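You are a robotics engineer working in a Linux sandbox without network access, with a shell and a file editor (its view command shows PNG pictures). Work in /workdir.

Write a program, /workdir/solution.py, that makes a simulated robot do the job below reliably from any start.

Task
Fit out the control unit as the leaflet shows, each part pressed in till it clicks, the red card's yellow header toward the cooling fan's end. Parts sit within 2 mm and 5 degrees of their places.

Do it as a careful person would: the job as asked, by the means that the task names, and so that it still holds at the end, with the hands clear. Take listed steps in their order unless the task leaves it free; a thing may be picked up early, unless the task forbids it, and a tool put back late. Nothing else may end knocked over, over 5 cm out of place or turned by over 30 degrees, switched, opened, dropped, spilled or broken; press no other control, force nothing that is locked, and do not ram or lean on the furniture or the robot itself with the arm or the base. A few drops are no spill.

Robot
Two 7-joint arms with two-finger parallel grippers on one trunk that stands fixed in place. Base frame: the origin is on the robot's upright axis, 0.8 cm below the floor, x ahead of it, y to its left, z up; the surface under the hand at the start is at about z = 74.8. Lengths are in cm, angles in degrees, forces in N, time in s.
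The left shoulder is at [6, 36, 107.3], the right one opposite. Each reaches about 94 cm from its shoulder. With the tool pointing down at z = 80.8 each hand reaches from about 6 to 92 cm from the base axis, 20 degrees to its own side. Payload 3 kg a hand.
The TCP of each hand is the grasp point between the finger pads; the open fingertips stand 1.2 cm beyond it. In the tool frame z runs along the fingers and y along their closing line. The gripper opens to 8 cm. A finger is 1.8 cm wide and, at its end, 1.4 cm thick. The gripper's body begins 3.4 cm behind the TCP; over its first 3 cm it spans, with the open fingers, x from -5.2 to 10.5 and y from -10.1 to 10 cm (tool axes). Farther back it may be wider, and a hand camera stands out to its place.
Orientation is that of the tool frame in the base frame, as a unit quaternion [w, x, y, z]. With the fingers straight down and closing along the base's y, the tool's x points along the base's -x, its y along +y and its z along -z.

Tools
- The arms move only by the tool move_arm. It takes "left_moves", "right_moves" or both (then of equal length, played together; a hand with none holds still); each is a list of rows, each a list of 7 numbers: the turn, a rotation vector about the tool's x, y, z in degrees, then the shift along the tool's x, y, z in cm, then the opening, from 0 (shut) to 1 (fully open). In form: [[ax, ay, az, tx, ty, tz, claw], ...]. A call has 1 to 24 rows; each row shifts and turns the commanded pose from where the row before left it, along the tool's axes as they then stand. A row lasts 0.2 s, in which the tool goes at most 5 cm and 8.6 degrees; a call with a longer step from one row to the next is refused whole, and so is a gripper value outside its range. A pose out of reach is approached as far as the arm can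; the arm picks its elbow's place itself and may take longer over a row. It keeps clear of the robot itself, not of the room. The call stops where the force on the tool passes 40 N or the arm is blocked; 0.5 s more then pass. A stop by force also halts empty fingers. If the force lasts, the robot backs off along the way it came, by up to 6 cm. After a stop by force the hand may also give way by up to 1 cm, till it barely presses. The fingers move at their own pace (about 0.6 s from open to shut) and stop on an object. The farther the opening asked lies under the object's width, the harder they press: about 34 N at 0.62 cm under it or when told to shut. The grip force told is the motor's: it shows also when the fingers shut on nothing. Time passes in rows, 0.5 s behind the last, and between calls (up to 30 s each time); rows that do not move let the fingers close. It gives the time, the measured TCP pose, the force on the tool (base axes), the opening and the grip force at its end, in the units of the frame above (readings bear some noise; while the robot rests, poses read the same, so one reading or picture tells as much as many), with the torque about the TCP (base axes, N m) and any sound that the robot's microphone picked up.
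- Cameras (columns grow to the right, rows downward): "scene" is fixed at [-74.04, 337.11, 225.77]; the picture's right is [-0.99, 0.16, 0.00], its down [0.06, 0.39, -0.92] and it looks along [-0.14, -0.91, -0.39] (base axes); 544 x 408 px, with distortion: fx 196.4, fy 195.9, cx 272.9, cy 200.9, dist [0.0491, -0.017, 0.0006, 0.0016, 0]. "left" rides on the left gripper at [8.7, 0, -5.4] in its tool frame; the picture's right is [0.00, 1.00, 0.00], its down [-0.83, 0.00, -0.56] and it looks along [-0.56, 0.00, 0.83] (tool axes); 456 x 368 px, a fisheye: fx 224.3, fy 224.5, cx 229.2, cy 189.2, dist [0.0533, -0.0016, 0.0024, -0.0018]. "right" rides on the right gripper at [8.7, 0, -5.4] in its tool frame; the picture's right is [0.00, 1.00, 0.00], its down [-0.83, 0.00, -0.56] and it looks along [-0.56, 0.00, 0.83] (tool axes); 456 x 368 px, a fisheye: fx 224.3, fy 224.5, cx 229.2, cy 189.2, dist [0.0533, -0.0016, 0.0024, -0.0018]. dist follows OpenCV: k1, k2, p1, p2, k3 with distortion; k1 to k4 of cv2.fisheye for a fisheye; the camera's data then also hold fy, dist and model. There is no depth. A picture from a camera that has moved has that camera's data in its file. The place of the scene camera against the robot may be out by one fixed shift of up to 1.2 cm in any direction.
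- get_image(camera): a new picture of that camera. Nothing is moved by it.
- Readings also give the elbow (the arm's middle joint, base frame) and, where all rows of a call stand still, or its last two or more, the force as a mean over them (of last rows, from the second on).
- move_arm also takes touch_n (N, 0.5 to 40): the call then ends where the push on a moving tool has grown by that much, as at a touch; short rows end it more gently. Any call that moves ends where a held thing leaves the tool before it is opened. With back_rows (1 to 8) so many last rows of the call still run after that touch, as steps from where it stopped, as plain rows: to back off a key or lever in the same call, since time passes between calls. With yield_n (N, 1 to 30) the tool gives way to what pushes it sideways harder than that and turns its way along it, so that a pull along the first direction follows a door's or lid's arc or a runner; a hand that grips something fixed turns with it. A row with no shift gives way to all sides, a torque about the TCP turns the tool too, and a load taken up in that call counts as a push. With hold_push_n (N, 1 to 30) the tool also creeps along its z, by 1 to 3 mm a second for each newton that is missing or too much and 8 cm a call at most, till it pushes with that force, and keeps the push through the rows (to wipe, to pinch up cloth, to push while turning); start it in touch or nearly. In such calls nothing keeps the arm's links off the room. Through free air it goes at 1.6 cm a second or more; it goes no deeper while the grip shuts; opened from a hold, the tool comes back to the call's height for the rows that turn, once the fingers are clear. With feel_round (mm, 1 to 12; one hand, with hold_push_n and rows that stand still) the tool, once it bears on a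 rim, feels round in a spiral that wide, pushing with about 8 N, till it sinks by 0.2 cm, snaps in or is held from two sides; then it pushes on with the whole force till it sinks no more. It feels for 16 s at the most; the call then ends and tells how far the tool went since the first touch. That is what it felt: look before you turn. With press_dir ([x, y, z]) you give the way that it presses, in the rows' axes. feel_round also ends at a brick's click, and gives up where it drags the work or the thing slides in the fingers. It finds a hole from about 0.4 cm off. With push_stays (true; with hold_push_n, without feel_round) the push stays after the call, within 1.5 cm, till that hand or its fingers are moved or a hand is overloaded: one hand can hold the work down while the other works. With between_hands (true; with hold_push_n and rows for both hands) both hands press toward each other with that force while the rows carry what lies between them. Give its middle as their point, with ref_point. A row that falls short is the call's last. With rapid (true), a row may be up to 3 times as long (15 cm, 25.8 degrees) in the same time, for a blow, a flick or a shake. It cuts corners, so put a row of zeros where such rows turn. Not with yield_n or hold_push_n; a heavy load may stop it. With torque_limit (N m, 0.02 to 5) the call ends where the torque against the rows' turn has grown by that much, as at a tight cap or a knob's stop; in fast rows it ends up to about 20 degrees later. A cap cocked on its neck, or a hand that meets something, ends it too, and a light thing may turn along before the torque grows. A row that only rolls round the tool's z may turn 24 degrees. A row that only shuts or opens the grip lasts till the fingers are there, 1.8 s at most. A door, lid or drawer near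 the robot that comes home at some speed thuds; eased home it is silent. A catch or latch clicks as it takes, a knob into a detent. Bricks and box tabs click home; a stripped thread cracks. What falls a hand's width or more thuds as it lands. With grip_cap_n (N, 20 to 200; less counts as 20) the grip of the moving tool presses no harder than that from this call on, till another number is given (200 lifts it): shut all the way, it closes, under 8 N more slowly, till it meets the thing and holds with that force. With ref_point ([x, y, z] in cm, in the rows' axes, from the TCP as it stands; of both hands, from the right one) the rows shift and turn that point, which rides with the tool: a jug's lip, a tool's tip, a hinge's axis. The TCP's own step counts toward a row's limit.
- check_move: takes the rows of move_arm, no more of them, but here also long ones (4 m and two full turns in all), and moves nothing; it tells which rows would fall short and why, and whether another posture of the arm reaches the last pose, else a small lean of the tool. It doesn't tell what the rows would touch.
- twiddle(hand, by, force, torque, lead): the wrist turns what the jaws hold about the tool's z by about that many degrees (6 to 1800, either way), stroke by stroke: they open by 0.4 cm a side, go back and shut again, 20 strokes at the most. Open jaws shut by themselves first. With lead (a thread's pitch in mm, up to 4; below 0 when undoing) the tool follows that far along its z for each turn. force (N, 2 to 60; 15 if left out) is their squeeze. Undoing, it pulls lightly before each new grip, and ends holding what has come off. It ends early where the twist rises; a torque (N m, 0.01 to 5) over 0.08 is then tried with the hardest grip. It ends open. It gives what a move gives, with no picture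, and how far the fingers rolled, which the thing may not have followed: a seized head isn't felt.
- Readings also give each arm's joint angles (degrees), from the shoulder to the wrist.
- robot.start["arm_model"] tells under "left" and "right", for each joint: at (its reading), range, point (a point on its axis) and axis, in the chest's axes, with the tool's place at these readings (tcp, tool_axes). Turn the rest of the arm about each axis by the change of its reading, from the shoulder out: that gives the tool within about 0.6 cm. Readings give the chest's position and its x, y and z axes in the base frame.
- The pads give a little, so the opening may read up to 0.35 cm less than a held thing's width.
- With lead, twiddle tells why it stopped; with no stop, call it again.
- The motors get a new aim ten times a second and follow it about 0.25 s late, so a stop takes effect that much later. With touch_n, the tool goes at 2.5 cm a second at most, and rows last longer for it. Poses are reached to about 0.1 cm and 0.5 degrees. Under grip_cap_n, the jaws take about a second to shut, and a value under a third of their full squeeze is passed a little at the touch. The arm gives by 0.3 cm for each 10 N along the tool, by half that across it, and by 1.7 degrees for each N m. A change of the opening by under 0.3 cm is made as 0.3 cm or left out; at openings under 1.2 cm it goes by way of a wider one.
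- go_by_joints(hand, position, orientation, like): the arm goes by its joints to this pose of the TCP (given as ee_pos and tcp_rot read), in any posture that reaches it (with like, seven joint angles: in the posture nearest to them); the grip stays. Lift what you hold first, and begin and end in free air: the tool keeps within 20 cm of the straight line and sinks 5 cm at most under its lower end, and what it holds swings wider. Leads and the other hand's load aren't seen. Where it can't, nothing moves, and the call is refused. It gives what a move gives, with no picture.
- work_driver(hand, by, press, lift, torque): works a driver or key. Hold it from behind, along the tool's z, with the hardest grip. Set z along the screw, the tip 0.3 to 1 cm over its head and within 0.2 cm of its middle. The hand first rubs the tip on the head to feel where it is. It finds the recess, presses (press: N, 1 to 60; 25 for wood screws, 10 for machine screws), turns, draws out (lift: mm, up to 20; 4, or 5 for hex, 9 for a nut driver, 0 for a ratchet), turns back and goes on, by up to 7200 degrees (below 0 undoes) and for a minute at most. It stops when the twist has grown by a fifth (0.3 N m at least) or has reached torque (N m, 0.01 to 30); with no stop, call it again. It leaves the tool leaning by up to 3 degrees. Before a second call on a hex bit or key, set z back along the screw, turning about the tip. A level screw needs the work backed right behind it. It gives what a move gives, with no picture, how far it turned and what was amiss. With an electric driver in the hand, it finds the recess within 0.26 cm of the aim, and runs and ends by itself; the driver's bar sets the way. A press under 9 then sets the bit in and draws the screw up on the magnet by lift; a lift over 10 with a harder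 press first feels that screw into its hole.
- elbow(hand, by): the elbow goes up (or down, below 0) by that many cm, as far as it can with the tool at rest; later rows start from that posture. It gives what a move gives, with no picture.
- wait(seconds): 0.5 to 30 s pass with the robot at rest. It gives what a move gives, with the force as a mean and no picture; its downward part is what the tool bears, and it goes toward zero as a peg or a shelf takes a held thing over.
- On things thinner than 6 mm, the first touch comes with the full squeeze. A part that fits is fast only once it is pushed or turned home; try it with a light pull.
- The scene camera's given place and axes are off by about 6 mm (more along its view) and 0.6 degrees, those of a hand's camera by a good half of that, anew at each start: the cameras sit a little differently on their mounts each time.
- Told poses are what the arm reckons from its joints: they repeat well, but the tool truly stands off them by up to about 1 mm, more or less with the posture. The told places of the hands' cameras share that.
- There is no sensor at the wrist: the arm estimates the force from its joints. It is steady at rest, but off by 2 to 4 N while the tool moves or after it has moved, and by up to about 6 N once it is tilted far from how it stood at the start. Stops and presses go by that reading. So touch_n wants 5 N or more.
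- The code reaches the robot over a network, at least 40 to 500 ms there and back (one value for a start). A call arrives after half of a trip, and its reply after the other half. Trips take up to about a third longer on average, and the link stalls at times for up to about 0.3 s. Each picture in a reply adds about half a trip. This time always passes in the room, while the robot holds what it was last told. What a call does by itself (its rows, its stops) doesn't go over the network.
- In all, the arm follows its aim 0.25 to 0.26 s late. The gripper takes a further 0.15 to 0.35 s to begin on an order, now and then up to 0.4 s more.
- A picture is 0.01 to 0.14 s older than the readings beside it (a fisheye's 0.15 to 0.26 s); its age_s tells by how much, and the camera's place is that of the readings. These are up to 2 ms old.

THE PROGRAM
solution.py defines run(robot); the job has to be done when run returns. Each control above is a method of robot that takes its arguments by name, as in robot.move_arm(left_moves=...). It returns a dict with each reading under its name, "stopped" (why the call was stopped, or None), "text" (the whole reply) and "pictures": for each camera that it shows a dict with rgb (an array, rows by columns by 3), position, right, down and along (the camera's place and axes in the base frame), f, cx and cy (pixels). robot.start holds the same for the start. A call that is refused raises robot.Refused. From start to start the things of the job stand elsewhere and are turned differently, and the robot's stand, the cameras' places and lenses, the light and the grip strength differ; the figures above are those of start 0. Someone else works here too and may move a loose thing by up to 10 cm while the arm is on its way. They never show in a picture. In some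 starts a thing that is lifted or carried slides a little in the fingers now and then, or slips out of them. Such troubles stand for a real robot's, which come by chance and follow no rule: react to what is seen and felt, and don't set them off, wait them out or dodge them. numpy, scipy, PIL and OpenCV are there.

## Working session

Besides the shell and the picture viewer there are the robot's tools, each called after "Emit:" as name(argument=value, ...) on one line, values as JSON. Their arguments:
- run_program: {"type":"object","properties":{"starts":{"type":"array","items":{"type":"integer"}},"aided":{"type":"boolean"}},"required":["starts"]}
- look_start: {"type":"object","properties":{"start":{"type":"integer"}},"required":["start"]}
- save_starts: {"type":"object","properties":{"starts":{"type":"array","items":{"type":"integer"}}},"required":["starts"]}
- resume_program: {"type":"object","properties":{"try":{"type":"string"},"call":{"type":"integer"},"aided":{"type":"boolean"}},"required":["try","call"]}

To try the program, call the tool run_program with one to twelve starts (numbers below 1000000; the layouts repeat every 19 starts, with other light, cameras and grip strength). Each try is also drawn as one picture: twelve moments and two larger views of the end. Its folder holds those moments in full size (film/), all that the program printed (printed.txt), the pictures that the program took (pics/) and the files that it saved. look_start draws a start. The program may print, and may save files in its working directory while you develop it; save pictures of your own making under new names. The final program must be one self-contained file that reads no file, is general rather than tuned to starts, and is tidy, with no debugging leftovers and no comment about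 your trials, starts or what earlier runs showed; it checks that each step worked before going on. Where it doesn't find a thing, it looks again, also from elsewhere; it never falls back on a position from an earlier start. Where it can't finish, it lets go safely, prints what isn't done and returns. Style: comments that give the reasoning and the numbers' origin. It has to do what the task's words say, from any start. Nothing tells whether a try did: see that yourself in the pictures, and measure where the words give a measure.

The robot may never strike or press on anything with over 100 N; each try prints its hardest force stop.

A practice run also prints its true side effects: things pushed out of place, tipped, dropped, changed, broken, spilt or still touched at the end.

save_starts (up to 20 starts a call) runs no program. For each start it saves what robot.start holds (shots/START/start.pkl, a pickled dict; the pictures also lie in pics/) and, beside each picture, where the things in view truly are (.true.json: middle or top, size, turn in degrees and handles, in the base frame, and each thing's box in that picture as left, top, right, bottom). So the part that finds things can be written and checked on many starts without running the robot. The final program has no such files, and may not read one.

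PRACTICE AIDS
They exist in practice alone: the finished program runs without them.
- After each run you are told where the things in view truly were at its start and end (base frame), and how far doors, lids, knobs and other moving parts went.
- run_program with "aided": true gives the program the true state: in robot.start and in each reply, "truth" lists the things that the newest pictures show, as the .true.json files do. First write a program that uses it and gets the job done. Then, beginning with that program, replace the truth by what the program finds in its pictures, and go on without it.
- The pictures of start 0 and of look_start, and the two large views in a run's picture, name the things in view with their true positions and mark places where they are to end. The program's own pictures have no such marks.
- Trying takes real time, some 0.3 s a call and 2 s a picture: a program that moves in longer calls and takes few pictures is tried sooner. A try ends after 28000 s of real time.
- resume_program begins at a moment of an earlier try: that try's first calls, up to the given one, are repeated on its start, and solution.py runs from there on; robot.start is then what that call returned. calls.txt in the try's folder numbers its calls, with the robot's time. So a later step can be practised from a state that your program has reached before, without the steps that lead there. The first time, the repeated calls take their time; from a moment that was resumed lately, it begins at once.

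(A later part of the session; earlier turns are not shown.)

```bash
cd /workdir && cat src/40_view.py src/45_edges.py
```

```text
# ------------------------------------------------------------------ pictures

# Weights of red, green and blue for the board's own edges: black sockets and bright green
# ones against the dark green board, and that against its pale chassis.
BOARD_CONTRASTS = {"socket": (2, -4, 0), "header": (0, 3, 0), "circuit board": (-1.5, 0, 0)}


def told_pose(picture):
    return frame(picture["right"], picture["along"], picture["position"])


class View:
    """A hand camera's picture with its fisheye model."""

    def __init__(self, picture, arm):
        self.arm, self.opening = arm, arm.opening
        self.rgb = np.asarray(picture["rgb"], np.float32)
        self.told = told_pose(picture)
        self.tool = self.told @ inverse(arm.told_mount)
        self.focal = np.array([picture["f"], picture["fy"]])
        self.centre = np.array([picture["cx"], picture["cy"]])
        self.lens = np.r_[1, picture["dist"]][::-1]
        self.held = arm.load.boxes.grown(0.3).at(self.tool @ arm.load.pose) if arm.load else Boxes()
        self.known = {}

    @property
    def pose(self):
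        return self.told @ nudge(self.arm.mount)

    @property
    def eye(self):
        return self.pose[:3, 3]

    def pixels(self, points, pose=None):
        pose = self.pose if pose is None else pose
        q = (points - pose[:3, 3]) @ pose[:3, :3]
        r = np.hypot(q[..., 0], q[..., 1]) + 1e-9
        angle = np.arctan2(r, q[..., 2])
        return q[..., :2] * (angle * np.polyval(self.lens, angle ** 2) / r)[..., None] * self.focal + self.centre

    def on_level(self, pixels, height):
        """The points at this height that the pixels show."""
        m = (pixels - self.centre) / self.focal
        r = np.linalg.norm(m, axis=-1, keepdims=True) + 1e-9
        angle = r
        for _ in range(6):
            angle = r / np.polyval(self.lens, angle ** 2)
        rays = np.concatenate([m / r * np.sin(angle), np.cos(angle)], -1) @ self.pose[:3, :3].T
        return self.eye + rays * (height - self.eye[2]) / np.minimum(rays[..., 2:], -0.02)

    def framed(self, pixels, margin=5):
        """Which pixels lie in the picture and in the lens's circle, whose radius is about 1.1 focal lengths."""
        inside = (pixels >= margin) & (pixels < np.array(self.rgb.shape[1::-1]) - margin)
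        return inside.all(-1) & (np.linalg.norm(pixels - self.centre, axis=-1) < 1.08 * self.focal[0] - margin)

    def sees(self, points, blockers=Boxes()):
        """Which points are in the picture and not behind the hand, its load or the blockers."""
        front = hand_boxes(self.opening)[:8].grown(0.12).at(self.tool)  # the rest of the hand lies behind the camera
        return self.framed(self.pixels(points)) & ~(front + self.held + blockers).hide(self.eye, points)

    def sample(self, image, pixels):
        grid = pixels.astype(np.float32).reshape(len(pixels), -1, 2)
        values = cv2.remap(image, grid[..., 0], grid[..., 1], cv2.INTER_LINEAR, borderMode=cv2.BORDER_REPLICATE)
        return values.reshape(pixels.shape[:-1] + image.shape[2:])

    @cached_property
    def tints(self):
        """Brightness, warmth (red over blue) and greenness, relative to the bench near by.

        The bench is the one large thing of even colour, so this takes out the camera's cast and the light.
        """
        def split(relative):
            light = relative.mean(2)
            red, green, blue = np.moveaxis(relative / (light[..., None] + 0.08), 2, 0)
            return light, red - blue, green - (red + blue) / 2

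        smooth = cv2.GaussianBlur(self.rgb, (0, 0), 0.7)
        small = cv2.resize(smooth, None, fx=0.25, fy=0.25, interpolation=cv2.INTER_AREA)
        light, warmth, greenness = split(small / self.arm.palette)
        weight = ((abs(warmth) < 0.11) & (abs(greenness) < 0.06) & (light > 0.6) & (light < 1.6)).astype(np.float32)
        bench = ((cv2.GaussianBlur(small * weight[..., None], (0, 0), 4) + 0.01 * self.arm.palette)
                 / (cv2.GaussianBlur(weight, (0, 0), 4)[..., None] + 0.01))
        return split(smooth / cv2.resize(bench, self.rgb.shape[1::-1]))

    def likeness(self, colour):
        """A picture that is higher by about 1 on things of this colour than on what lies round them."""
        if colour not in self.known:
            self.known[colour] = self.work_out(colour).astype(np.float32)
        return self.known[colour]

    def work_out(self, colour):
        if colour in BOARD_CONTRASTS:
            return self.rgb / self.arm.palette @ BOARD_CONTRASTS[colour]
        if colour in ("pale", "dark"):
            return np.log(self.rgb.mean(2) + 15) * (1 if colour == "pale" else -1)
        light, warmth, greenness = self.tints
        if colour == "bench":
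            return 1 - np.maximum(np.hypot(warmth / 0.25, greenness / 0.16), abs(np.log(light + 0.01)) / 1.3)
        if colour == "white":  # the bench is bluish, so white has a warmth of 0.28
            cream = np.clip(warmth, -0.1, 0.3) - np.maximum(warmth - 0.45, 0)
            shade = 0.6 * np.clip(light - 1, 0, 0.4) + 2 * np.minimum(light - 0.55, 0)
            return np.maximum(3.2 * cream + shade - 2 * np.maximum(abs(greenness) - 0.05, 0), -0.3)
        if colour == "black":
            return np.clip((0.77 - light) / 0.4 - 5 * np.maximum(np.hypot(warmth - 0.13, 2 * greenness) - 0.25, 0), 0, 1.1)
        if colour == "green":
            return np.clip(greenness / 0.42 - np.maximum(warmth - 0.3, 0), -0.3, 1.1)
        return np.clip(warmth / (-0.5 if colour == "blue" else 1.1), -0.2, 1.1)


# -------------------------------------------------- fitting outlines to edges

@dataclass
class Edges:
    """Points of a model's outline (its frame, scale 1), and the picture's edges found for them."""
    view: View
    points: np.ndarray
    pixels: np.ndarray
    normals: np.ndarray
    sought: int

    def misses(self, pose, scale, camera=None):
        return ((self.view.pixels(place(pose, scale * self.points), camera) - self.pixels) * self.normals).sum(1)


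def outline(view, solid, pose, scale):
    """Points about 3 pixels apart on a solid's outline as the camera sees it, with steps outward and along it."""
    eye = place(inverse(pose), view.eye) / scale
    vertices = replace(solid, size=np.array(solid.size) - 2 * solid.bevel).vertices(1.0)
    rays = (vertices - eye) @ frame(Z + 0.3 * X, solid.middle - eye)[:3, :3]
    ring = vertices[cv2.convexHull(np.float32(rays[:, :2] / np.maximum(rays[:, 2:], 0.1)), returnPoints=False)[:, 0]]
    spacing = 3 * np.linalg.norm(rays, axis=1).mean() / view.focal[0]
    points, steps = [], []
    for a, b in zip(ring, np.roll(ring, -1, 0)):
        length = np.linalg.norm(b - a)
        count = int(np.clip(length / spacing, 1, 30))
        keep_off = min(0.08 / (length + 1e-6), 0.5)  # blur rounds the corners
        outward = unit(np.cross(b - a, a - eye))
        along = keep_off + (1 - 2 * keep_off) * (np.arange(count)[:, None] + 0.5) / count
        points.append(a + (b - a) * along + solid.bevel * outward)
        steps.append(np.tile([0.02 * outward, 0.02 * unit(b - a)], (count, 1, 1)))
    return np.vstack(points), *np.vstack(steps).transpose(1, 0, 2)


def visible_outlines(view, solids, pose, scale, blockers):
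    """For each solid: its colour, its outline's visible points, their pixels and the outward normals there."""
    own = boxes_of(solids, scale).at(pose)
    for i, solid in enumerate(solids):
        points, outward, along = outline(view, solid, pose, scale)
        world = place(pose, scale * np.array([points, points + along, points - outward]))
        # The model's other solids hide a point only if they are well in front of it.
        seen = (view.sees(world[0], blockers)
                & ~own[np.arange(len(solids)) != i].hide(view.eye, world[0] + 0.3 * unit(view.eye - world[0])))
        if seen.any():
            pixels, along, inside = view.pixels(world[:, seen])
            normals = unit(along - pixels)[:, ::-1] * (1, -1)
            yield solid.colour, points[seen], pixels, normals * np.sign(((pixels - inside) * normals).sum(1))[:, None]


def find_edges(view, solids, pose, scale, reach, blockers):
    """Look across the outline, so many pixels to each side, for where the solid's colour ends."""
    offsets = np.arange(-reach - 2, reach + 2.1, 0.5)
    found, sought = [(np.zeros((0, 3)), np.zeros((0, 2)), np.zeros((0, 2)))], 0
    for colour, points, pixels, normals in visible_outlines(view, solids, pose, scale, blockers):
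        across = pixels[:, None] + offsets[:, None] * normals[:, None]
        beside = normals[:, None, ::-1] * (1, -1)
        profile, colours = (np.mean([view.sample(image, across + k * beside) for k in (-1, 0, 1)], 0)
                            for image in (view.likeness(colour), view.rgb))
        fall = -2 * gaussian_filter1d(profile, 1.3, axis=1, order=1)  # per pixel
        left, middle, right = fall[:, :-2], fall[:, 1:-1], fall[:, 2:]
        peaks = middle * (middle >= left) * (middle > right) * (abs(offsets[1:-1]) <= reach)
        rows, best = np.arange(len(points)), (peaks * np.exp(-0.5 * (offsets[1:-1] / (1.2 * reach)) ** 2)).argmax(1)
        offset = offsets[1 + best]
        # A part's likeness is not linear in the colours, which shifts its edges; the colours tell just where they lie.
        change = gaussian_filter1d(profile[..., None] if colour in BOARD_CONTRASTS else colours, 1.0, axis=1, order=1)
        for _ in range(3):
            near = np.exp(-0.5 * ((offsets - offset[:, None]) / 1.3) ** 2)
            step = np.einsum("nm,nmc->nc", near, change)
            weights = near * np.maximum(np.einsum("nmc,nc->nm", change, step), 0) ** 2 + 1e-9 * near
            offset = weights @ offsets / weights.sum(1)
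        strong = peaks[rows, best] > 0.05  # a full step, blurred over 3 pixels, gives 0.3
        found.append((points[strong], (pixels + offset[:, None] * normals)[strong], normals[strong]))
        sought += len(points)
    return Edges(view, *map(np.vstack, zip(*found)), sought)


def agreement(edges, pose, scale):
    """The share of the visible outline that has an edge within a pixel."""
    return sum((abs(e.misses(pose, scale)) < 1).sum() for e in edges) / max(sum(e.sought for e in edges), 20)


def softened(misses, width):
    """Misses that count less and less beyond this width (Cauchy's loss), as they are likely to be other edges."""
    return np.sign(misses) * width * np.sqrt(np.log1p((misses / width) ** 2))


def fit_pose(views, solids, scale, pose, leeway, reaches, blockers=Boxes()):
    """Move a model till its outline lies on the pictures' edges; gives the pose and the agreement.

    The leeway holds directions of shift and turn in the model's frame, each as long as it is uncertain.
    """
    start, x = pose, np.zeros(len(leeway))
    for reach in reaches:
        edges = [find_edges(view, solids, pose, scale, reach, blockers) for view in views]

        def misses(x):
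            off = np.concatenate([e.misses(start @ nudge(x @ leeway), scale) for e in edges])
            # The 15 or so points along an edge are off together, by about 0.3 pixels.
            return np.r_[softened(off, reach / 3), 0.3 * np.sqrt(15) * x]

        x = least_squares(misses, x, max_nfev=12).x
        pose = start @ nudge(x @ leeway)
    return pose, agreement(edges, pose, scale)


def calibrate(views, pose, scale, reaches):
    """Fit the board's pose and scale and both cameras' mounts to pictures of the board.

    Gives the pose, the scale and the worst picture's agreement, which is low if the board was moved meanwhile.
    """
    arms = list(dict.fromkeys(view.arm for view in views))
    doubt = np.array([0.25, 0.25, 0.5, 0.4, 0.4, 0.4])  # of a mount, from the data sheet
    for reach in reaches:
        edges = [find_edges(view, LANDMARKS, pose, scale, reach, Boxes()) for view in views]

        def unpack(x):
            return pose @ nudge([*x[:3], 0, 0, x[3]]), x[4], dict(zip(arms, x[5:].reshape(-1, 6)))

        def misses(x):
            board, size, mounts = unpack(x)
            mounted = {arm: nudge(mount) for arm, mount in mounts.items()}
            return np.concatenate([e.misses(board, size, e.view.told @ mounted[e.view.arm]) for e in edges]
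                                  + [np.tile(mount / doubt / 4, 40) for mount in mounts.values()])

        x = np.concatenate([[0, 0, 0, 0, scale], *(arm.mount for arm in arms)])
        pose, scale, mounts = unpack(least_squares(misses, x, loss="cauchy", f_scale=reach / 3, x_scale="jac", max_nfev=10).x)
        for arm in arms:
            arm.mount = mounts[arm]
    return pose, scale, min(agreement([e], pose, scale) for e in edges if e.sought > 50)


def leeway_along(axes, shifts, turns):
    """A leeway of so many cm along and degrees about the rows of axes; zeros are left out."""
    amounts = np.r_[shifts, turns]
    return (np.diag(amounts) @ np.kron(np.eye(2), axes))[amounts > 0]
```

```bash
cd /workdir && cat src/50_bench.py src/55_things.py src/57_marks.py src/60_scene.py
```

```text
# ---------------------------------------------------------- the bench, coarse

BENCH_GUESS = 74.3  # the data sheet's height, good to about a centimetre; the board gives the true one
CELL = 0.5
GRID = np.stack(np.meshgrid(np.arange(15, 125, CELL), np.arange(-90, 90, CELL), indexing="ij"), -1)


def grid_at(height):
    return np.dstack([GRID, np.full(GRID.shape[:2], height)])


def learn_palette(arm, views):
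    """The bench's colour in this camera: the commonest colour in front of the robot."""
    points = grid_at(BENCH_GUESS)[60:130:2, 90:270:2].reshape(-1, 3)
    colours = np.vstack([v.sample(v.rgb, v.pixels(points[v.sees(points)])) for v in views if v.arm is arm])
    colour = np.median(colours, 0)
    for tolerance in (0.15, 0.08, 0.05):
        relative = colours / colour
        even = np.ptp(relative, axis=1) < tolerance * relative.mean(1)
        colour = np.median(colours[even], 0)
    arm.palette = colour.astype(np.float32)


def map_of(views, colour, height):
    """How many pictures show this colour at each grid point, and how many show the point at all."""
    points = grid_at(height).reshape(-1, 3)
    hits, looks = np.zeros((2, len(points)))
    for view in views:
        near = np.flatnonzero(np.linalg.norm(points - view.eye, axis=1) < 62)
        for chunk in np.array_split(near[view.sees(points[near])], 4):
            looks[chunk] += 1
            hits[chunk] += view.sample(view.likeness(colour), view.pixels(points[chunk])) > 0.5
    return hits.reshape(GRID.shape[:2]), looks.reshape(GRID.shape[:2])


def disc(diameter):
    return cv2.getStructuringElement(cv2.MORPH_ELLIPSE, (int(diameter) // 2 * 2 + 1,) * 2)


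def patches(mask, least):
    """The cells of each patch of a grid mask that is at least so wide, largest first; small holes don't count."""
    mask = cv2.medianBlur(mask.astype(np.uint8), 5)
    count, labels = cv2.connectedComponents(cv2.morphologyEx(mask, cv2.MORPH_OPEN, disc(least / CELL)))
    return sorted((GRID[labels == i] for i in range(1, count)), key=len, reverse=True)


def rectangle_round(points, height):
    """The smallest rectangle round the points: its pose, with x along the long side, and its size."""
    centre, size, angle = cv2.minAreaRect(np.float32(points))
    return shift(*centre, height) @ turn(Z * (angle + 90 * (size[1] > size[0]))), sorted(size, reverse=True)


def spot_board(views, height):
    """The board's rough pose and scale: a greenish rectangle on the bench with all its black sockets on one side."""
    points = grid_at(height)
    bench, looks = map_of(views, "bench", height)
    green, black = (map_of(views, colour, height)[0] > 0.3 * looks for colour in ("green", "black"))
    for cells in patches(bench < 0.5 * looks, 9):  # the opening takes off parts that lie close by
        pose, size = rectangle_round(cells, height)
        scales = np.divide(size, CHASSIS.size[:2])
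        local = place(inverse(pose), points)
        inside = (abs(local[..., :2]) < np.divide(size, 2) - 1.5).all(-1)
        if abs(scales - 1).max() < 0.22 and green[inside].mean() > 0.1:
            return pose @ turn(Z * 180 * (local[inside & black, 1].sum() < 0)), scales[0]
    raise Trouble("the board is not in sight")


def leaflet_box(cells, height):
    """The leaflet's stand, from the patch that it hides: it rises from the patch's front edge and leans back."""
    def front_length(pose):
        depth = cells @ pose[:2, 0]
        return (depth < np.percentile(depth, 0.5) + 1.5).sum()

    facing = max((turn(Z * angle) for angle in range(-45, 46)), key=front_length)
    depth, across = (cells @ facing[:2, :2]).T
    front = np.percentile(depth, 0.5) - CELL
    across = across[depth < front + 5]
    # It is 30 cm long and leans by 34 degrees; 30 degrees keep on the safe side.
    return Boxes.spanning([(0, 15, across.min() - 1, across.max() + 1, -10, 32)]).at(facing @ shift(front, 0, height) @ turn(Y * 30))


# ------------------------------------------------------------ the loose parts

@dataclass(eq=False)
class Thing:
    """Something loose on the bench; of no kind if it is not one of the parts."""
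    kind: Kind
    pose: np.ndarray
    boxes: Boxes   # in its own frame
    misfits: dict  # for each kind that it might be, how badly its outlines fit, in pixels
    views: list = None  # the close pictures of it


@dataclass(eq=False)
class Blob:
    """A patch of one colour in a picture, with its outline cast on the surface under it."""
    view: View
    colour: str
    shadow: np.ndarray
    area: float
    pixel: float   # cm to a pixel there
    yellow: bool
    middle: np.ndarray


BEARINGS = np.array([(np.cos(a), np.sin(a)) for a in np.arange(24) * np.pi / 12])
FAMILY = {"orange": "warm", "red": "warm", "yellow": "warm"}


def floor_in(view, top, height):
    """The pixels beyond the bench's outline that show a pale floor, rather than a white part that juts out."""
    coarse = np.stack(np.meshgrid(*(np.arange(2.0, n, 4) for n in view.rgb.shape[1::-1])), -1)
    cells = np.clip((view.on_level(coarse, height)[..., :2] - GRID[0, 0]) / CELL, 0, np.array(GRID.shape[:2]) - 1).astype(int)
    beyond = cv2.resize(1 - cv2.erode(top, disc(3))[cells[..., 0], cells[..., 1]], view.rgb.shape[1::-1])
    pale = np.float32(beyond * (view.likeness("white") > 0.45))
    light = view.tints[0]
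    share, total = (cv2.blur(image, (61, 61)) for image in (pale, pale * light))
    return (beyond > 0) & (share > 0.15) & (light * share < np.maximum(1.15 * total, 1.1 * share))


def find_blobs(view, top, height):
    """The patches of the parts' colours in a picture, with their outlines cast on this level."""
    blobs = []
    for colour in ("warm", "blue", "green", "black", "white"):
        mask = (view.likeness(colour) > 0.45).astype(np.uint8)
        if colour == "white":  # the blurred rim of a warm thing passes for white
            mask &= 1 - cv2.dilate((view.likeness("warm") > 0.45).astype(np.uint8), disc(5))
            mask[floor_in(view, top, height)] = 0
        if colour == "green":  # the wire entries nearly cut a terminal block in two
            mask = cv2.morphologyEx(mask, cv2.MORPH_CLOSE, disc(3))
        mask = cv2.morphologyEx(mask, cv2.MORPH_OPEN, disc(3))
        for contour in cv2.findContours(mask, cv2.RETR_EXTERNAL, cv2.CHAIN_APPROX_NONE)[0]:
            shadow = view.on_level(contour[:, 0].astype(float), height)
            area = cv2.contourArea(np.float32(shadow[:, :2]))
            if len(contour) >= 14 and (5 if colour == "black" else 0.8) < area < 150:
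                inside = cv2.drawContours(np.zeros_like(mask), [contour], 0, 1, -1) & mask
                _, warmth, greenness = (np.median(tint[inside > 0]) for tint in view.tints)
                ray = shadow.mean(0) - view.eye
                middle = shadow.mean(0) + 0.8 * ray / ray[2]  # the parts' middles are some 0.8 cm up
                blobs.append(Blob(view, colour, shadow, area, np.linalg.norm(ray) / view.focal[0], greenness > -0.1 * warmth, middle[:2]))
    # The card's can and chips and the fan's hub are not things of their own.
    hosts = [(b, cv2.convexHull(np.float32(b.shadow[:, :2]))) for b in blobs if b.colour in ("warm", "black")]
    return [b for b in blobs if not any(
        host is not b and cv2.pointPolygonTest(hull, b.shadow.mean(0)[:2].tolist(), False) > 0 for host, hull in hosts)]


def resting_poses(kind):
    """How a part can lie, with how unusual that is: on its broadest face it is steadiest."""
    if kind is CARD:  # on its rest, or slipped half off it
        tilts = [t for t in itertools.product(range(-28, 29, 7), repeat=2) if np.hypot(*t) < 32]
        return [(turn((*tilt, 0)), 0.0) for tilt in tilts]
    faces = {0: turn(Y * 90), 1: turn(X * 90), 2: np.eye(4)}
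    axes = (0, 2) if kind in (PILLAR, FAN) else (0, 1, 2)
    return [(faces[axis], 0.0 if axis == np.argmin(kind.size) else 0.35) for axis in axes]


def match_outlines(kind, blobs, height, scale):
    """The pose in which a part of this kind casts the blobs' outlines best, and the misfit in pixels.

    Outlines are compared by their extents in 24 directions, for each way to lie and each 4 degrees of turn.
    """
    rounding = blobs[0].pixel + 0.04  # blur and bevels take off the corners
    solids = [s for s in kind.solids if FAMILY.get(s.colour, s.colour) == blobs[0].colour]
    vertices = np.vstack([replace(s, size=np.maximum(np.array(s.size) - 2 * rounding / scale, 0)).vertices(scale) for s in solids])
    faces, oddness = zip(*resting_poses(kind))
    yaws = np.array([turn(Z * yaw) for yaw in range(0, 360 if kind in (PILLAR, CARD) else 180, 4)])
    poses = (yaws[:, None] @ np.array(faces)).reshape(-1, 4, 4)
    turned = vertices @ poses[:, :3, :3].transpose(0, 2, 1)
    extents = turned[..., :2] @ BEARINGS.T
    poses[:, 2, 3] = resting = height - boxes_of(kind.solids, scale).at(poses).lowest()
    poses[:, :2, 3] = np.mean([b.middle for b in blobs], 0)
    unknowns = 3 if kind is CARD else 2  # only the card's height is not given by the bench
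    for _ in range(3):
        misses, slopes = [], []
        for blob in blobs:
            eye, weight = blob.view.eye, 1 / (blob.pixel + 0.03)
            offset = poses[:, :3, 3] - eye
            spread = (height - eye[2]) / (offset[:, 2:] + turned[..., 2])
            cast = (spread[..., None] * (extents + (offset[:, :2] @ BEARINGS.T)[:, None])).max(1)
            miss = ((blob.shadow - eye)[:, :2] @ BEARINGS.T).max(0) + 0.5 * blob.pixel - cast - rounding * spread.mean()
            misses.append(weight * (miss - np.clip(miss.mean(1, keepdims=True), -0.4 * blob.pixel, 0.4 * blob.pixel)))
            slopes.append(weight * np.dstack([spread.mean(1)[:, None, None] * BEARINGS, -cast / offset[:, 2:]])[..., :unknowns])
        J, transposed = np.hstack(slopes), np.hstack(slopes).transpose(0, 2, 1)
        poses[:, :unknowns, 3] += np.clip(np.linalg.solve(transposed @ J, transposed @ np.hstack(misses)[..., None])[..., 0], -1.5, 1.5)
    # A picture that shows only a piece of the thing must not spoil the others' verdict.
    misfit = np.minimum(np.sqrt(np.square(misses).mean(2)), 4).mean(0) + np.tile(oddness, len(yaws))
    misfit += np.maximum(resting - poses[:, 2, 3] - 0.5, 0)  # nothing is sunk into the bench
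    return poses[misfit.argmin()], misfit.min()


def make_things(blobs, height, scale):
    """Group the blobs of several pictures by place and colour, and tell what each group is."""
    groups = []
    for blob in sorted(blobs, key=lambda b: b.pixel):
        home = [g for g in groups if g[0].colour == blob.colour and np.linalg.norm(g[0].middle - blob.middle) < 1.8]
        if not home:
            groups.append([blob])
        elif len(home[0]) < 4 and all(b.view is not blob.view for b in home[0]):
            home[0].append(blob)
    things = []
    for group in groups:
        colour, yellow = group[0].colour, np.mean([b.yellow for b in group]) > 0.5
        kinds = [k for k in KINDS if k.colour == colour and k is not CARD]
        if colour == "warm":  # the card measures 57 square cm; half of that will do, as it may lie aslant
            kinds = [ORANGE_RELAY, YELLOW_FUSE if yellow else RED_FUSE] + [CARD] * int(group[0].area > 28)
        matches = {kind: match_outlines(kind, group, height, scale) for kind in kinds}
        misfits = {kind: misfit for kind, (_, misfit) in matches.items()}
        kind = min(kinds, key=misfits.get)
        if misfits[kind] < 2.2:
            things.append(Thing(kind, matches[kind][0], boxes_of(kind.solids, scale), misfits))
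        else:  # the card's rest, which is 1.2 cm high, or things that touch
            pose, size = rectangle_round(group[0].shadow[:, :2], height + 0.6 * scale)
            things.append(Thing(None, pose, Boxes([np.eye(4)], [(size[0] / 2, size[1] / 2, 0.6 * scale)]), misfits))
    return things


# ------------------------------------------------------- which end is the top

def marks_of(kind):
    """What tells a part's top: a tone, spots that have it, spots that don't, and the way their face looks."""
    def spots(xs, ys, zs):
        return np.array(list(itertools.product(xs, ys, zs)), float)

    x, y, z = np.array(kind.size) / 2
    if kind.ways:  # wire entries on both sides, above the middle
        entries = 0.762 * (np.arange(kind.ways) - (kind.ways - 1) / 2)
        return [("dark", spots(entries, [side * y], (0.4, 0.5, 0.6)), spots(entries, [side * y], (-0.5, -0.2)), side * Y)
                for side in (-1, 1)]
    if kind is PILLAR:  # the pin, which shows from all round, but not from an end
        return [("white", spots([0], [0], (1.5, 1.6, 1.7)), spots([0], [0], (-1.6, -1.7, -1.8)), None)]
    if kind is CARD:  # the yellow header, against the chips at the other end
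        return [("pale", spots([3], (-1, 0, 1), [0.3]), spots([-3], (-1, 0, 1), [-0.5]), Z)]
    if kind is FAN:  # the hub
        return [("pale", spots((-0.2, 0.2), (-0.2, 0.2), [z]), spots((-0.9, 0.9), (-0.9, 0.9), [z]), Z)]
    across = np.linspace(-0.55, 0.55, 7) * x  # the rating, printed across the top
    return [("dark" if kind.colour in ("white", "yellow") else "pale",
             spots(across, (-0.12, 0, 0.12), [z]), spots(across, (-0.7, -0.55, 0.55, 0.7), [z]), Z)]


def facing_marks(kind, pose, scale, eye):
    """The marks that face the eye, with their spots in the base frame."""
    for tone, marked, plain, normal in marks_of(kind):
        toward = unit(eye - place(pose, scale * marked.mean(0))) @ pose[:3, :3]
        if abs(toward[2]) < 0.5 if normal is None else toward @ normal > 0.33:
            yield tone, place(pose, scale * marked), place(pose, scale * plain)


def mark_strength(kind, pose, scale, views, blockers):
    """How clearly the pictures show the marks where this pose puts them; NaN if none could show them.

    In this measure a blank face gives 0.05 at the most and the faintest print 0.15.
    """
    strengths = [np.subtract(*(view.sample(view.likeness(tone), view.pixels(p)).mean() for p in (marked, plain)))
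                 for view in views for tone, marked, plain in facing_marks(kind, pose, scale, view.eye)
                 if view.sees(np.vstack([marked, plain]), blockers).all()]
    return np.mean(strengths) if strengths else np.nan


def lookalike_poses(kind, pose):
    """The poses that differ in how the part would go into its socket, but hardly in its outline."""
    if kind is CARD:
        return [pose, pose @ turn(Z * 180)]
    if kind is PILLAR and abs(pose[2, 2]) > 0.9:  # it cannot stand on its pin
        return [pose]
    x, y, z = kind.size
    quarters = [turn(axis * 90) for axis, a, b in ((X, y, z), (Y, x, z)) if abs(a - b) < 0.3]
    return [pose @ quarter @ flip for quarter in [np.eye(4)] + quarters for flip in (np.eye(4), turn(X * 180))]


# ------------------------------------------------------ what stands where

class Scene:
    """What is known of the bench and all that is on it."""

    def __init__(self):
        self.board, self.scale = shift(0, 0, BENCH_GUESS + BOARD_HEIGHT), 1.0
        self.outline = None      # of the bench's top
        self.top = None          # the grid's cells within it
        self.clutter = Boxes()   # the leaflet and the other big things
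        self.things = []
        self.fitted = []
        self.calibrated = False

    @property
    def height(self):
        return self.board[2, 3] - BOARD_HEIGHT * self.scale

    def inset(self, points):
        """How far the points lie inside the bench's outline."""
        return np.array([cv2.pointPolygonTest(self.outline, (float(p[0]), float(p[1])), True) for p in points])

    def fitted_boxes(self, more=()):
        """The fitted parts, and those of some more seats, in the board's frame."""
        return sum((boxes_of(s.kind.solids, self.scale).at(seated_pose(s, self.scale)) for s in [*self.fitted, *more]), Boxes())

    def unit_boxes(self):
        """The control unit as it stands now."""
        studs = [Solid("brass", (x, y, 0.35), (0.5, 0.5, 0.7)) for x, y in STUDS]
        return (boxes_of([CHASSIS, *SOCKETS, *CAPACITORS, *studs], self.scale) + self.fitted_boxes()).at(self.board)

    def loose_boxes(self, but=None):
        return sum((t.boxes.at(t.pose) for t in self.things if t is not but), Boxes())

    def obstacles(self, but=None):
        return self.unit_boxes() + self.clutter + self.loose_boxes(but)

    def map_bench(self, views):
        """Find the bench's outline and the big things that stand on it."""
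        bench, looks = map_of(views, "bench", self.height)
        self.outline = cv2.convexHull(np.float32(patches(bench > 0, 5)[0]))
        corners = np.int32((self.outline - GRID[0, 0]) / CELL)[..., ::-1].copy()
        self.top = cv2.fillConvexPoly(np.zeros(bench.shape, np.uint8), corners, 1)
        off_board = (abs(place(inverse(self.board), grid_at(0))[..., :2]) > np.array(CHASSIS.size[:2]) * self.scale / 2 + 1).any(-1)
        self.clutter = Boxes()
        for i, cells in enumerate(patches((self.top > 0) & off_board & (looks > 0) & (bench == 0), 7.5)):
            pose, size = rectangle_round(cells, self.height)
            if i == 0 and size[0] > 30:
                self.clutter += leaflet_box(cells, self.height)
            else:  # a carton or a spool; they are less than 10 cm high
                self.clutter += Boxes([pose], [(size[0] / 2, size[1] / 2, 10)])

    def note(self, views):
        """Bring the list of loose things up to date with these pictures."""
        blockers = self.unit_boxes() + self.clutter

        def whole(blob):
            view, centre = blob.view, blob.shadow.mean(0)
            return (np.linalg.norm(centre[:2] - view.eye[:2]) < 1.25 * (view.eye[2] - self.height) and self.inset([centre])[0] > -1.5
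                    and view.sees(blob.shadow + 2.5 * blob.pixel * unit(blob.shadow - centre)).all()
                    and not blockers.hide(view.eye, blob.shadow).any())

        def absent(thing):
            centre = thing.pose[None, :3, 3]
            return any(v.sees(centre, blockers)[0] and v.sample(v.likeness("bench"), v.pixels(centre))[0] > 0.7 for v in views
                       if np.linalg.norm(centre[0, :2] - v.eye[:2]) < 1.25 * (v.eye[2] - self.height))

        blobs = [blob for view in views for blob in find_blobs(view, self.top, self.height) if whole(blob)]
        seen = sorted(make_things(blobs, self.height, self.scale), key=lambda thing: thing.misfits.get(thing.kind, np.inf))
        # Two things cannot be in one place: the newer and better fitting one stands for both.
        earlier, self.things = self.things, []
        for thing in sorted(seen + earlier, key=lambda thing: not thing.kind):
            on_bench = self.inset([thing.pose[:3, 3]])[0] > (-0.7 if thing.kind else 1)
            if on_bench and not absent(thing) and thing.boxes.at(thing.pose).gap(self.loose_boxes()) > -0.25:
                self.things.append(thing)
```

```bash
cd /workdir && cat src/70_travel.py src/75_look.py
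```

```text
# ------------------------------------------------------- moving about the bench

# The fitted unit is 6.3 cm high at the most. Anything may have been moved since it was last seen, so hands
# and loads travel higher than that. They go lower only straight down, right after a look, feeling for a touch.
CEILING = 7.5
ROOM = 2.0  # the arm lags behind its aim and cuts corners, so it needs this much round it on its way


class Body:
    """Both arms, moved about the scene without touching it or each other."""

    def __init__(self, robot, scene):
        self.link, self.scene = Link(robot), scene
        self.arms = Arm(self.link, "left"), Arm(self.link, "right")

    def other(self, arm):
        return self.arms[arm is self.arms[0]]

    def clearance(self, boxes, poses, obstacles):
        """The room that these boxes have at each of the poses; just over the ceiling it is ROOM."""
        boxes = boxes.at(poses)
        return np.minimum(boxes.gap(obstacles), boxes.lowest() - self.scene.height - CEILING + ROOM)

    def hover(self, boxes, poses):
        """The poses raised straight up till the boxes are over the ceiling."""
        poses = np.array(poses)
        poses[..., 2, 3] += np.maximum(self.scene.height + CEILING + 0.3 - boxes.at(poses).lowest(), 0)
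        return poses

    def rise(self, arm):
        goal = self.hover(arm.boxes(), arm.aim)
        if goal[2, 3] > arm.aim[2, 3] + 0.8 and not arm.move(goal, step=2.5):
            raise Trouble(f"the {arm.side} hand was stopped on its way up")

    def way(self, arm, goal, joints, level):
        """Poses along a straight line, no lower than the level, that turn as the joints would turn the tool.

        Turning the short way round could run the wrist into its stop.
        """
        def turning(count):
            return arm.kinematics.forward(np.linspace(arm.joints, joints, count))[0]

        rough = turning(13)
        angle = 12 * max(distance(a, b)[1] for a, b in zip(rough, rough[1:]))
        count = 2 + int(max(angle / 8, distance(arm.aim, goal)[0] / 4.6))
        poses = turning(count)
        poses[:, :3, 3] = np.linspace(arm.aim[:3, 3], goal[:3, 3], count)
        poses[0], poses[-1] = arm.aim, goal
        poses[:, 2, 3] = np.maximum(poses[:, 2, 3], level)
        return poses

    def travel(self, arm, goal, meeting=False, opening=None):
        """Go to a pose in free air, as low as is safe. Unless they are to meet, the other hand makes room."""
        (joints,), (strain,) = arm.kinematics.solve(goal[None])
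        if np.isinf(strain):
            raise Trouble(f"the {arm.side} hand cannot reach there")
        other = self.other(arm)
        if not meeting and arm.sign * (goal[1, 3] - other.aim[1, 3]) < 38 and abs(other.aim[1, 3]) < abs(PARKED[1]) - 1:
            self.park(other)
        self.rise(arm)
        if opening:
            arm.claw = min(opening / 8, 1.0)
        obstacles = self.scene.obstacles() + other.boxes().grown(1.0).at(other.aim)
        boxes = arm.boxes()
        room = min(ROOM, self.clearance(boxes, np.array([arm.aim, goal]), obstacles).min()) - 0.3
        for level in self.scene.height + np.array([0, 12, 15, 19, 25, 32]):
            poses = self.way(arm, goal, joints, level)
            if self.clearance(boxes, poses, obstacles).min() >= room:
                break
        else:
            raise Trouble(f"the {arm.side} hand finds no free way")
        if not arm.trace([*poses, goal]) and self.link.reply["stopped"]:
            raise Trouble(f"the {arm.side} hand was stopped on its way")
        # The arm picks its elbow's place itself; now and then that has to be put right, in which it may sink by 5 cm.
        if arm.kinematics.strain(arm.joints) > strain + 1.5 or (distance(arm.pose, goal) > (0.4, 2)).any():
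            arm.move(raised(arm.aim, 5))
            arm.swing(raised(goal, 5), joints)
            arm.move(goal)
        if (distance(arm.pose, goal) > (0.6, 3)).any():
            raise Trouble(f"the {arm.side} hand fell short")

    def park(self, arm):
        self.travel(arm, shift(PARKED[0], arm.sign * PARKED[1], PARKED[2]) @ TOOL_DOWN, meeting=True)

    def effort(self, arm, poses, boxes=padded_hand(8)):
        """What it takes to go to each pose: infinite where there is no room or it is out of reach."""
        cost = np.full(len(poses), np.inf)
        free = self.clearance(boxes, poses, self.scene.obstacles()) >= ROOM
        if free.any():
            joints, strain = arm.kinematics.solve(poses[free])
            cost[free] = strain + abs(joints - arm.joints).max(1) / 60
        return cost


# -------------------------------------------------------------------- looking

def overview(body, offset):
    """Eight pictures that cover the bench, from 38 cm above it, where the hands clear all that stands there."""
    views = []
    for x, tilt, y in ((44, 18, 14), (44, 18, -14), (58, 25, -14), (58, 25, 14)):
        goals = {arm: tool_for_camera((x - offset, y + offset + 28 * arm.sign, 112), tilt, 0) for arm in body.arms}
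        if views:
            move_together(goals)
        else:
            for arm in body.arms:
                body.travel(arm, goals[arm], meeting=True)
        views += [arm.look() for arm in body.arms]
    return views


def tour_of_board(body, arm):
    """Six pictures of the board with the hand turned as differently as can be, to calibrate its camera."""
    centre = body.scene.board[:3, 3]
    poses = np.array([tool_for_camera(centre + 23 * place(turn(Z * heading) @ turn(-Y * (tilt - 10)), Z), tilt, heading)
                      for heading in range(0, 360, 20) for tilt in (4, 20, 36, 52)])
    cost = body.effort(arm, poses)
    poses, cost = poses[np.isfinite(cost)], cost[np.isfinite(cost)]
    if not len(poses):
        return []
    chosen = [poses[cost.argmin()]]
    for _ in range(5):
        # A tilt tells as much as a turn about the vertical that is twice as large.
        novelty = [min(np.linalg.norm((pose - c)[:3, :3] * [[1], [1], [2]]) for c in chosen) for pose in poses]
        chosen.append(poses[np.argmax(novelty - 0.05 * cost)])
    rolls = arm.kinematics.solve(np.array(chosen))[0][:, 6]
    views = []
    for i in np.argsort(rolls * np.sign(rolls.mean() - arm.joints[6])):
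        body.travel(arm, chosen[i])
        views.append(arm.look())
    return views


def survey(body, offset):
    """Find the board, the bench and all that is on it. The first survey also calibrates the cameras."""
    scene = body.scene
    for arm in body.arms:
        arm.grip(8)
    views = overview(body, offset)
    if not scene.calibrated:
        for arm in body.arms:
            learn_palette(arm, views)
    board, scale = spot_board(views, scene.board[2, 3])
    near = sorted(views, key=lambda view: np.linalg.norm(view.eye - board[:3, 3]))[:5]
    if scene.calibrated:
        level = leeway_along(np.eye(3), (1, 1, 0), (0, 0, 3))
        board, agreed = max((fit_pose(near, LANDMARKS, scene.scale, board @ way, level, (6, 4, 2), scene.fitted_boxes().at(board @ way))
                             for way in (np.eye(4), turn(Z * 180))), key=lambda fit: fit[1])
        scene.board = board if agreed > 0.4 else scene.board
    else:
        scene.board, scene.scale, _ = calibrate(near, board, scale, (6, 5, 4, 3))
        scene.map_bench(views)
        near += [view for arm in body.arms for view in tour_of_board(body, arm)]
        scene.board, scene.scale, agreed = calibrate(near, scene.board, scene.scale, (6, 4, 3, 2, 2))
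    if agreed <= 0.4:
        raise Trouble("the pictures do not agree on the board's place")
    scene.calibrated, scene.things = True, []
    scene.map_bench(views)
    scene.note(views)


def viewpoints(centre):
    """Tool poses that show a point from all round, 41 degrees off the vertical, with a cost for the farther ones."""
    ways = list(itertools.product((1, 1.4), range(0, 360, 30), ((0, 22), (0, 37), (0, 54), (30, 54), (-30, 54))))
    return (np.array([tool_for_camera(centre + far * place(turn(Z * bearing), (12.5, 0, 14.5)), tilt, bearing + 180 + aside)
                      for far, bearing, (aside, tilt) in ways]), np.array([6 * (way[0] - 1) for way in ways]))


def next_look(body, thing, unseen, views):
    """Go where the thing is in full view, from a new side, with the most of these poses' marks facing the camera."""
    scene, centre = body.scene, thing.pose[:3, 3]
    poses, cost = viewpoints(centre)
    cost *= -0.5 if thing.kind is CARD else 1  # the card is too long for the nearer ones
    blockers = scene.obstacles(but=thing)
    corners = np.vstack([place(thing.pose, solid.vertices(scene.scale)) for solid in thing.kind.solids]) + 0.1 * Z
    for i, eye in enumerate((poses @ CAMERA)[:, :3, 3]):
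        cost[i] += 3 * blockers.grown(0.1).hide(eye, corners).any()
        cost[i] -= 3 * min(2, sum(any(facing_marks(thing.kind, pose, scene.scale, eye)) for pose in unseen))
        cost[i] += sum(8 * max(unit(eye - centre) @ unit(view.eye - centre) - 0.6, 0) for view in views)
    # The hand on the thing's side is the first choice, as it does not send the other away.
    costs = np.array([cost + body.effort(arm, poses) - np.clip(arm.sign * centre[1] / 15, -1.5, 1.5) for arm in body.arms])
    which, best = np.unravel_index(costs.argmin(), costs.shape)
    if np.isinf(costs.min()):
        raise Trouble(f"no hand gets near enough to see the {thing.kind.name}")
    body.travel(body.arms[which], poses[best])
    return body.arms[which].look()


def refit(scene, thing, views, reaches):
    """Fit a lying thing's pose to the pictures' edges; gives the agreement."""
    lifted = thing.kind is CARD
    leeway = leeway_along(thing.pose[:3, :3], (0.5, 0.5, 0.3 * lifted), (4 * lifted, 4 * lifted, 6))
    thing.pose, agreed = fit_pose(views, thing.kind.outlined, scene.scale, thing.pose, leeway, reaches, scene.obstacles(but=thing))
    return agreed


def examine(body, thing):
    """Look at a thing from close by till it is clear that it is this part, and which end is its top."""
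    scene, kind, views = body.scene, thing.kind, []
    unseen = lookalike_poses(kind, thing.pose)
    while len(views) < 5:
        views.append(next_look(body, thing, unseen, views))
        scene.note(views)
        same = [t for t in scene.things if t.kind is kind and np.linalg.norm(t.pose[:2, 3] - thing.pose[:2, 3]) < 1.5]
        if not same:
            return None
        thing = same[0]
        refit(scene, thing, views, (4, 2))
        poses = lookalike_poses(kind, thing.pose)
        strengths = np.array([mark_strength(kind, pose, scene.scale, views, scene.obstacles(but=thing)) for pose in poses])
        unseen = [pose for pose, strength in zip(poses, strengths) if np.isnan(strength)]
        # An end that could not be seen counts for just more than a blank one.
        ranks = np.argsort(np.nan_to_num(strengths, nan=0.07))
        thing.pose, thing.views = poses[ranks[-1]], views
        print("   examine", kind.name, np.round(strengths, 2), round(thing.misfits[kind], 2))  # DEV
        clear = strengths[ranks[-1]] > (0.4 if kind in (PILLAR, CARD, FAN) else 0.11) or len(poses) == 1
        if clear and len(views) > (kind is CARD):  # the card's tilt takes two pictures
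            return thing
    if len(unseen) != 1 and not strengths[ranks[-1]] > 0.07:
        raise Trouble(f"the {kind.name} shows no top")
    return thing
```

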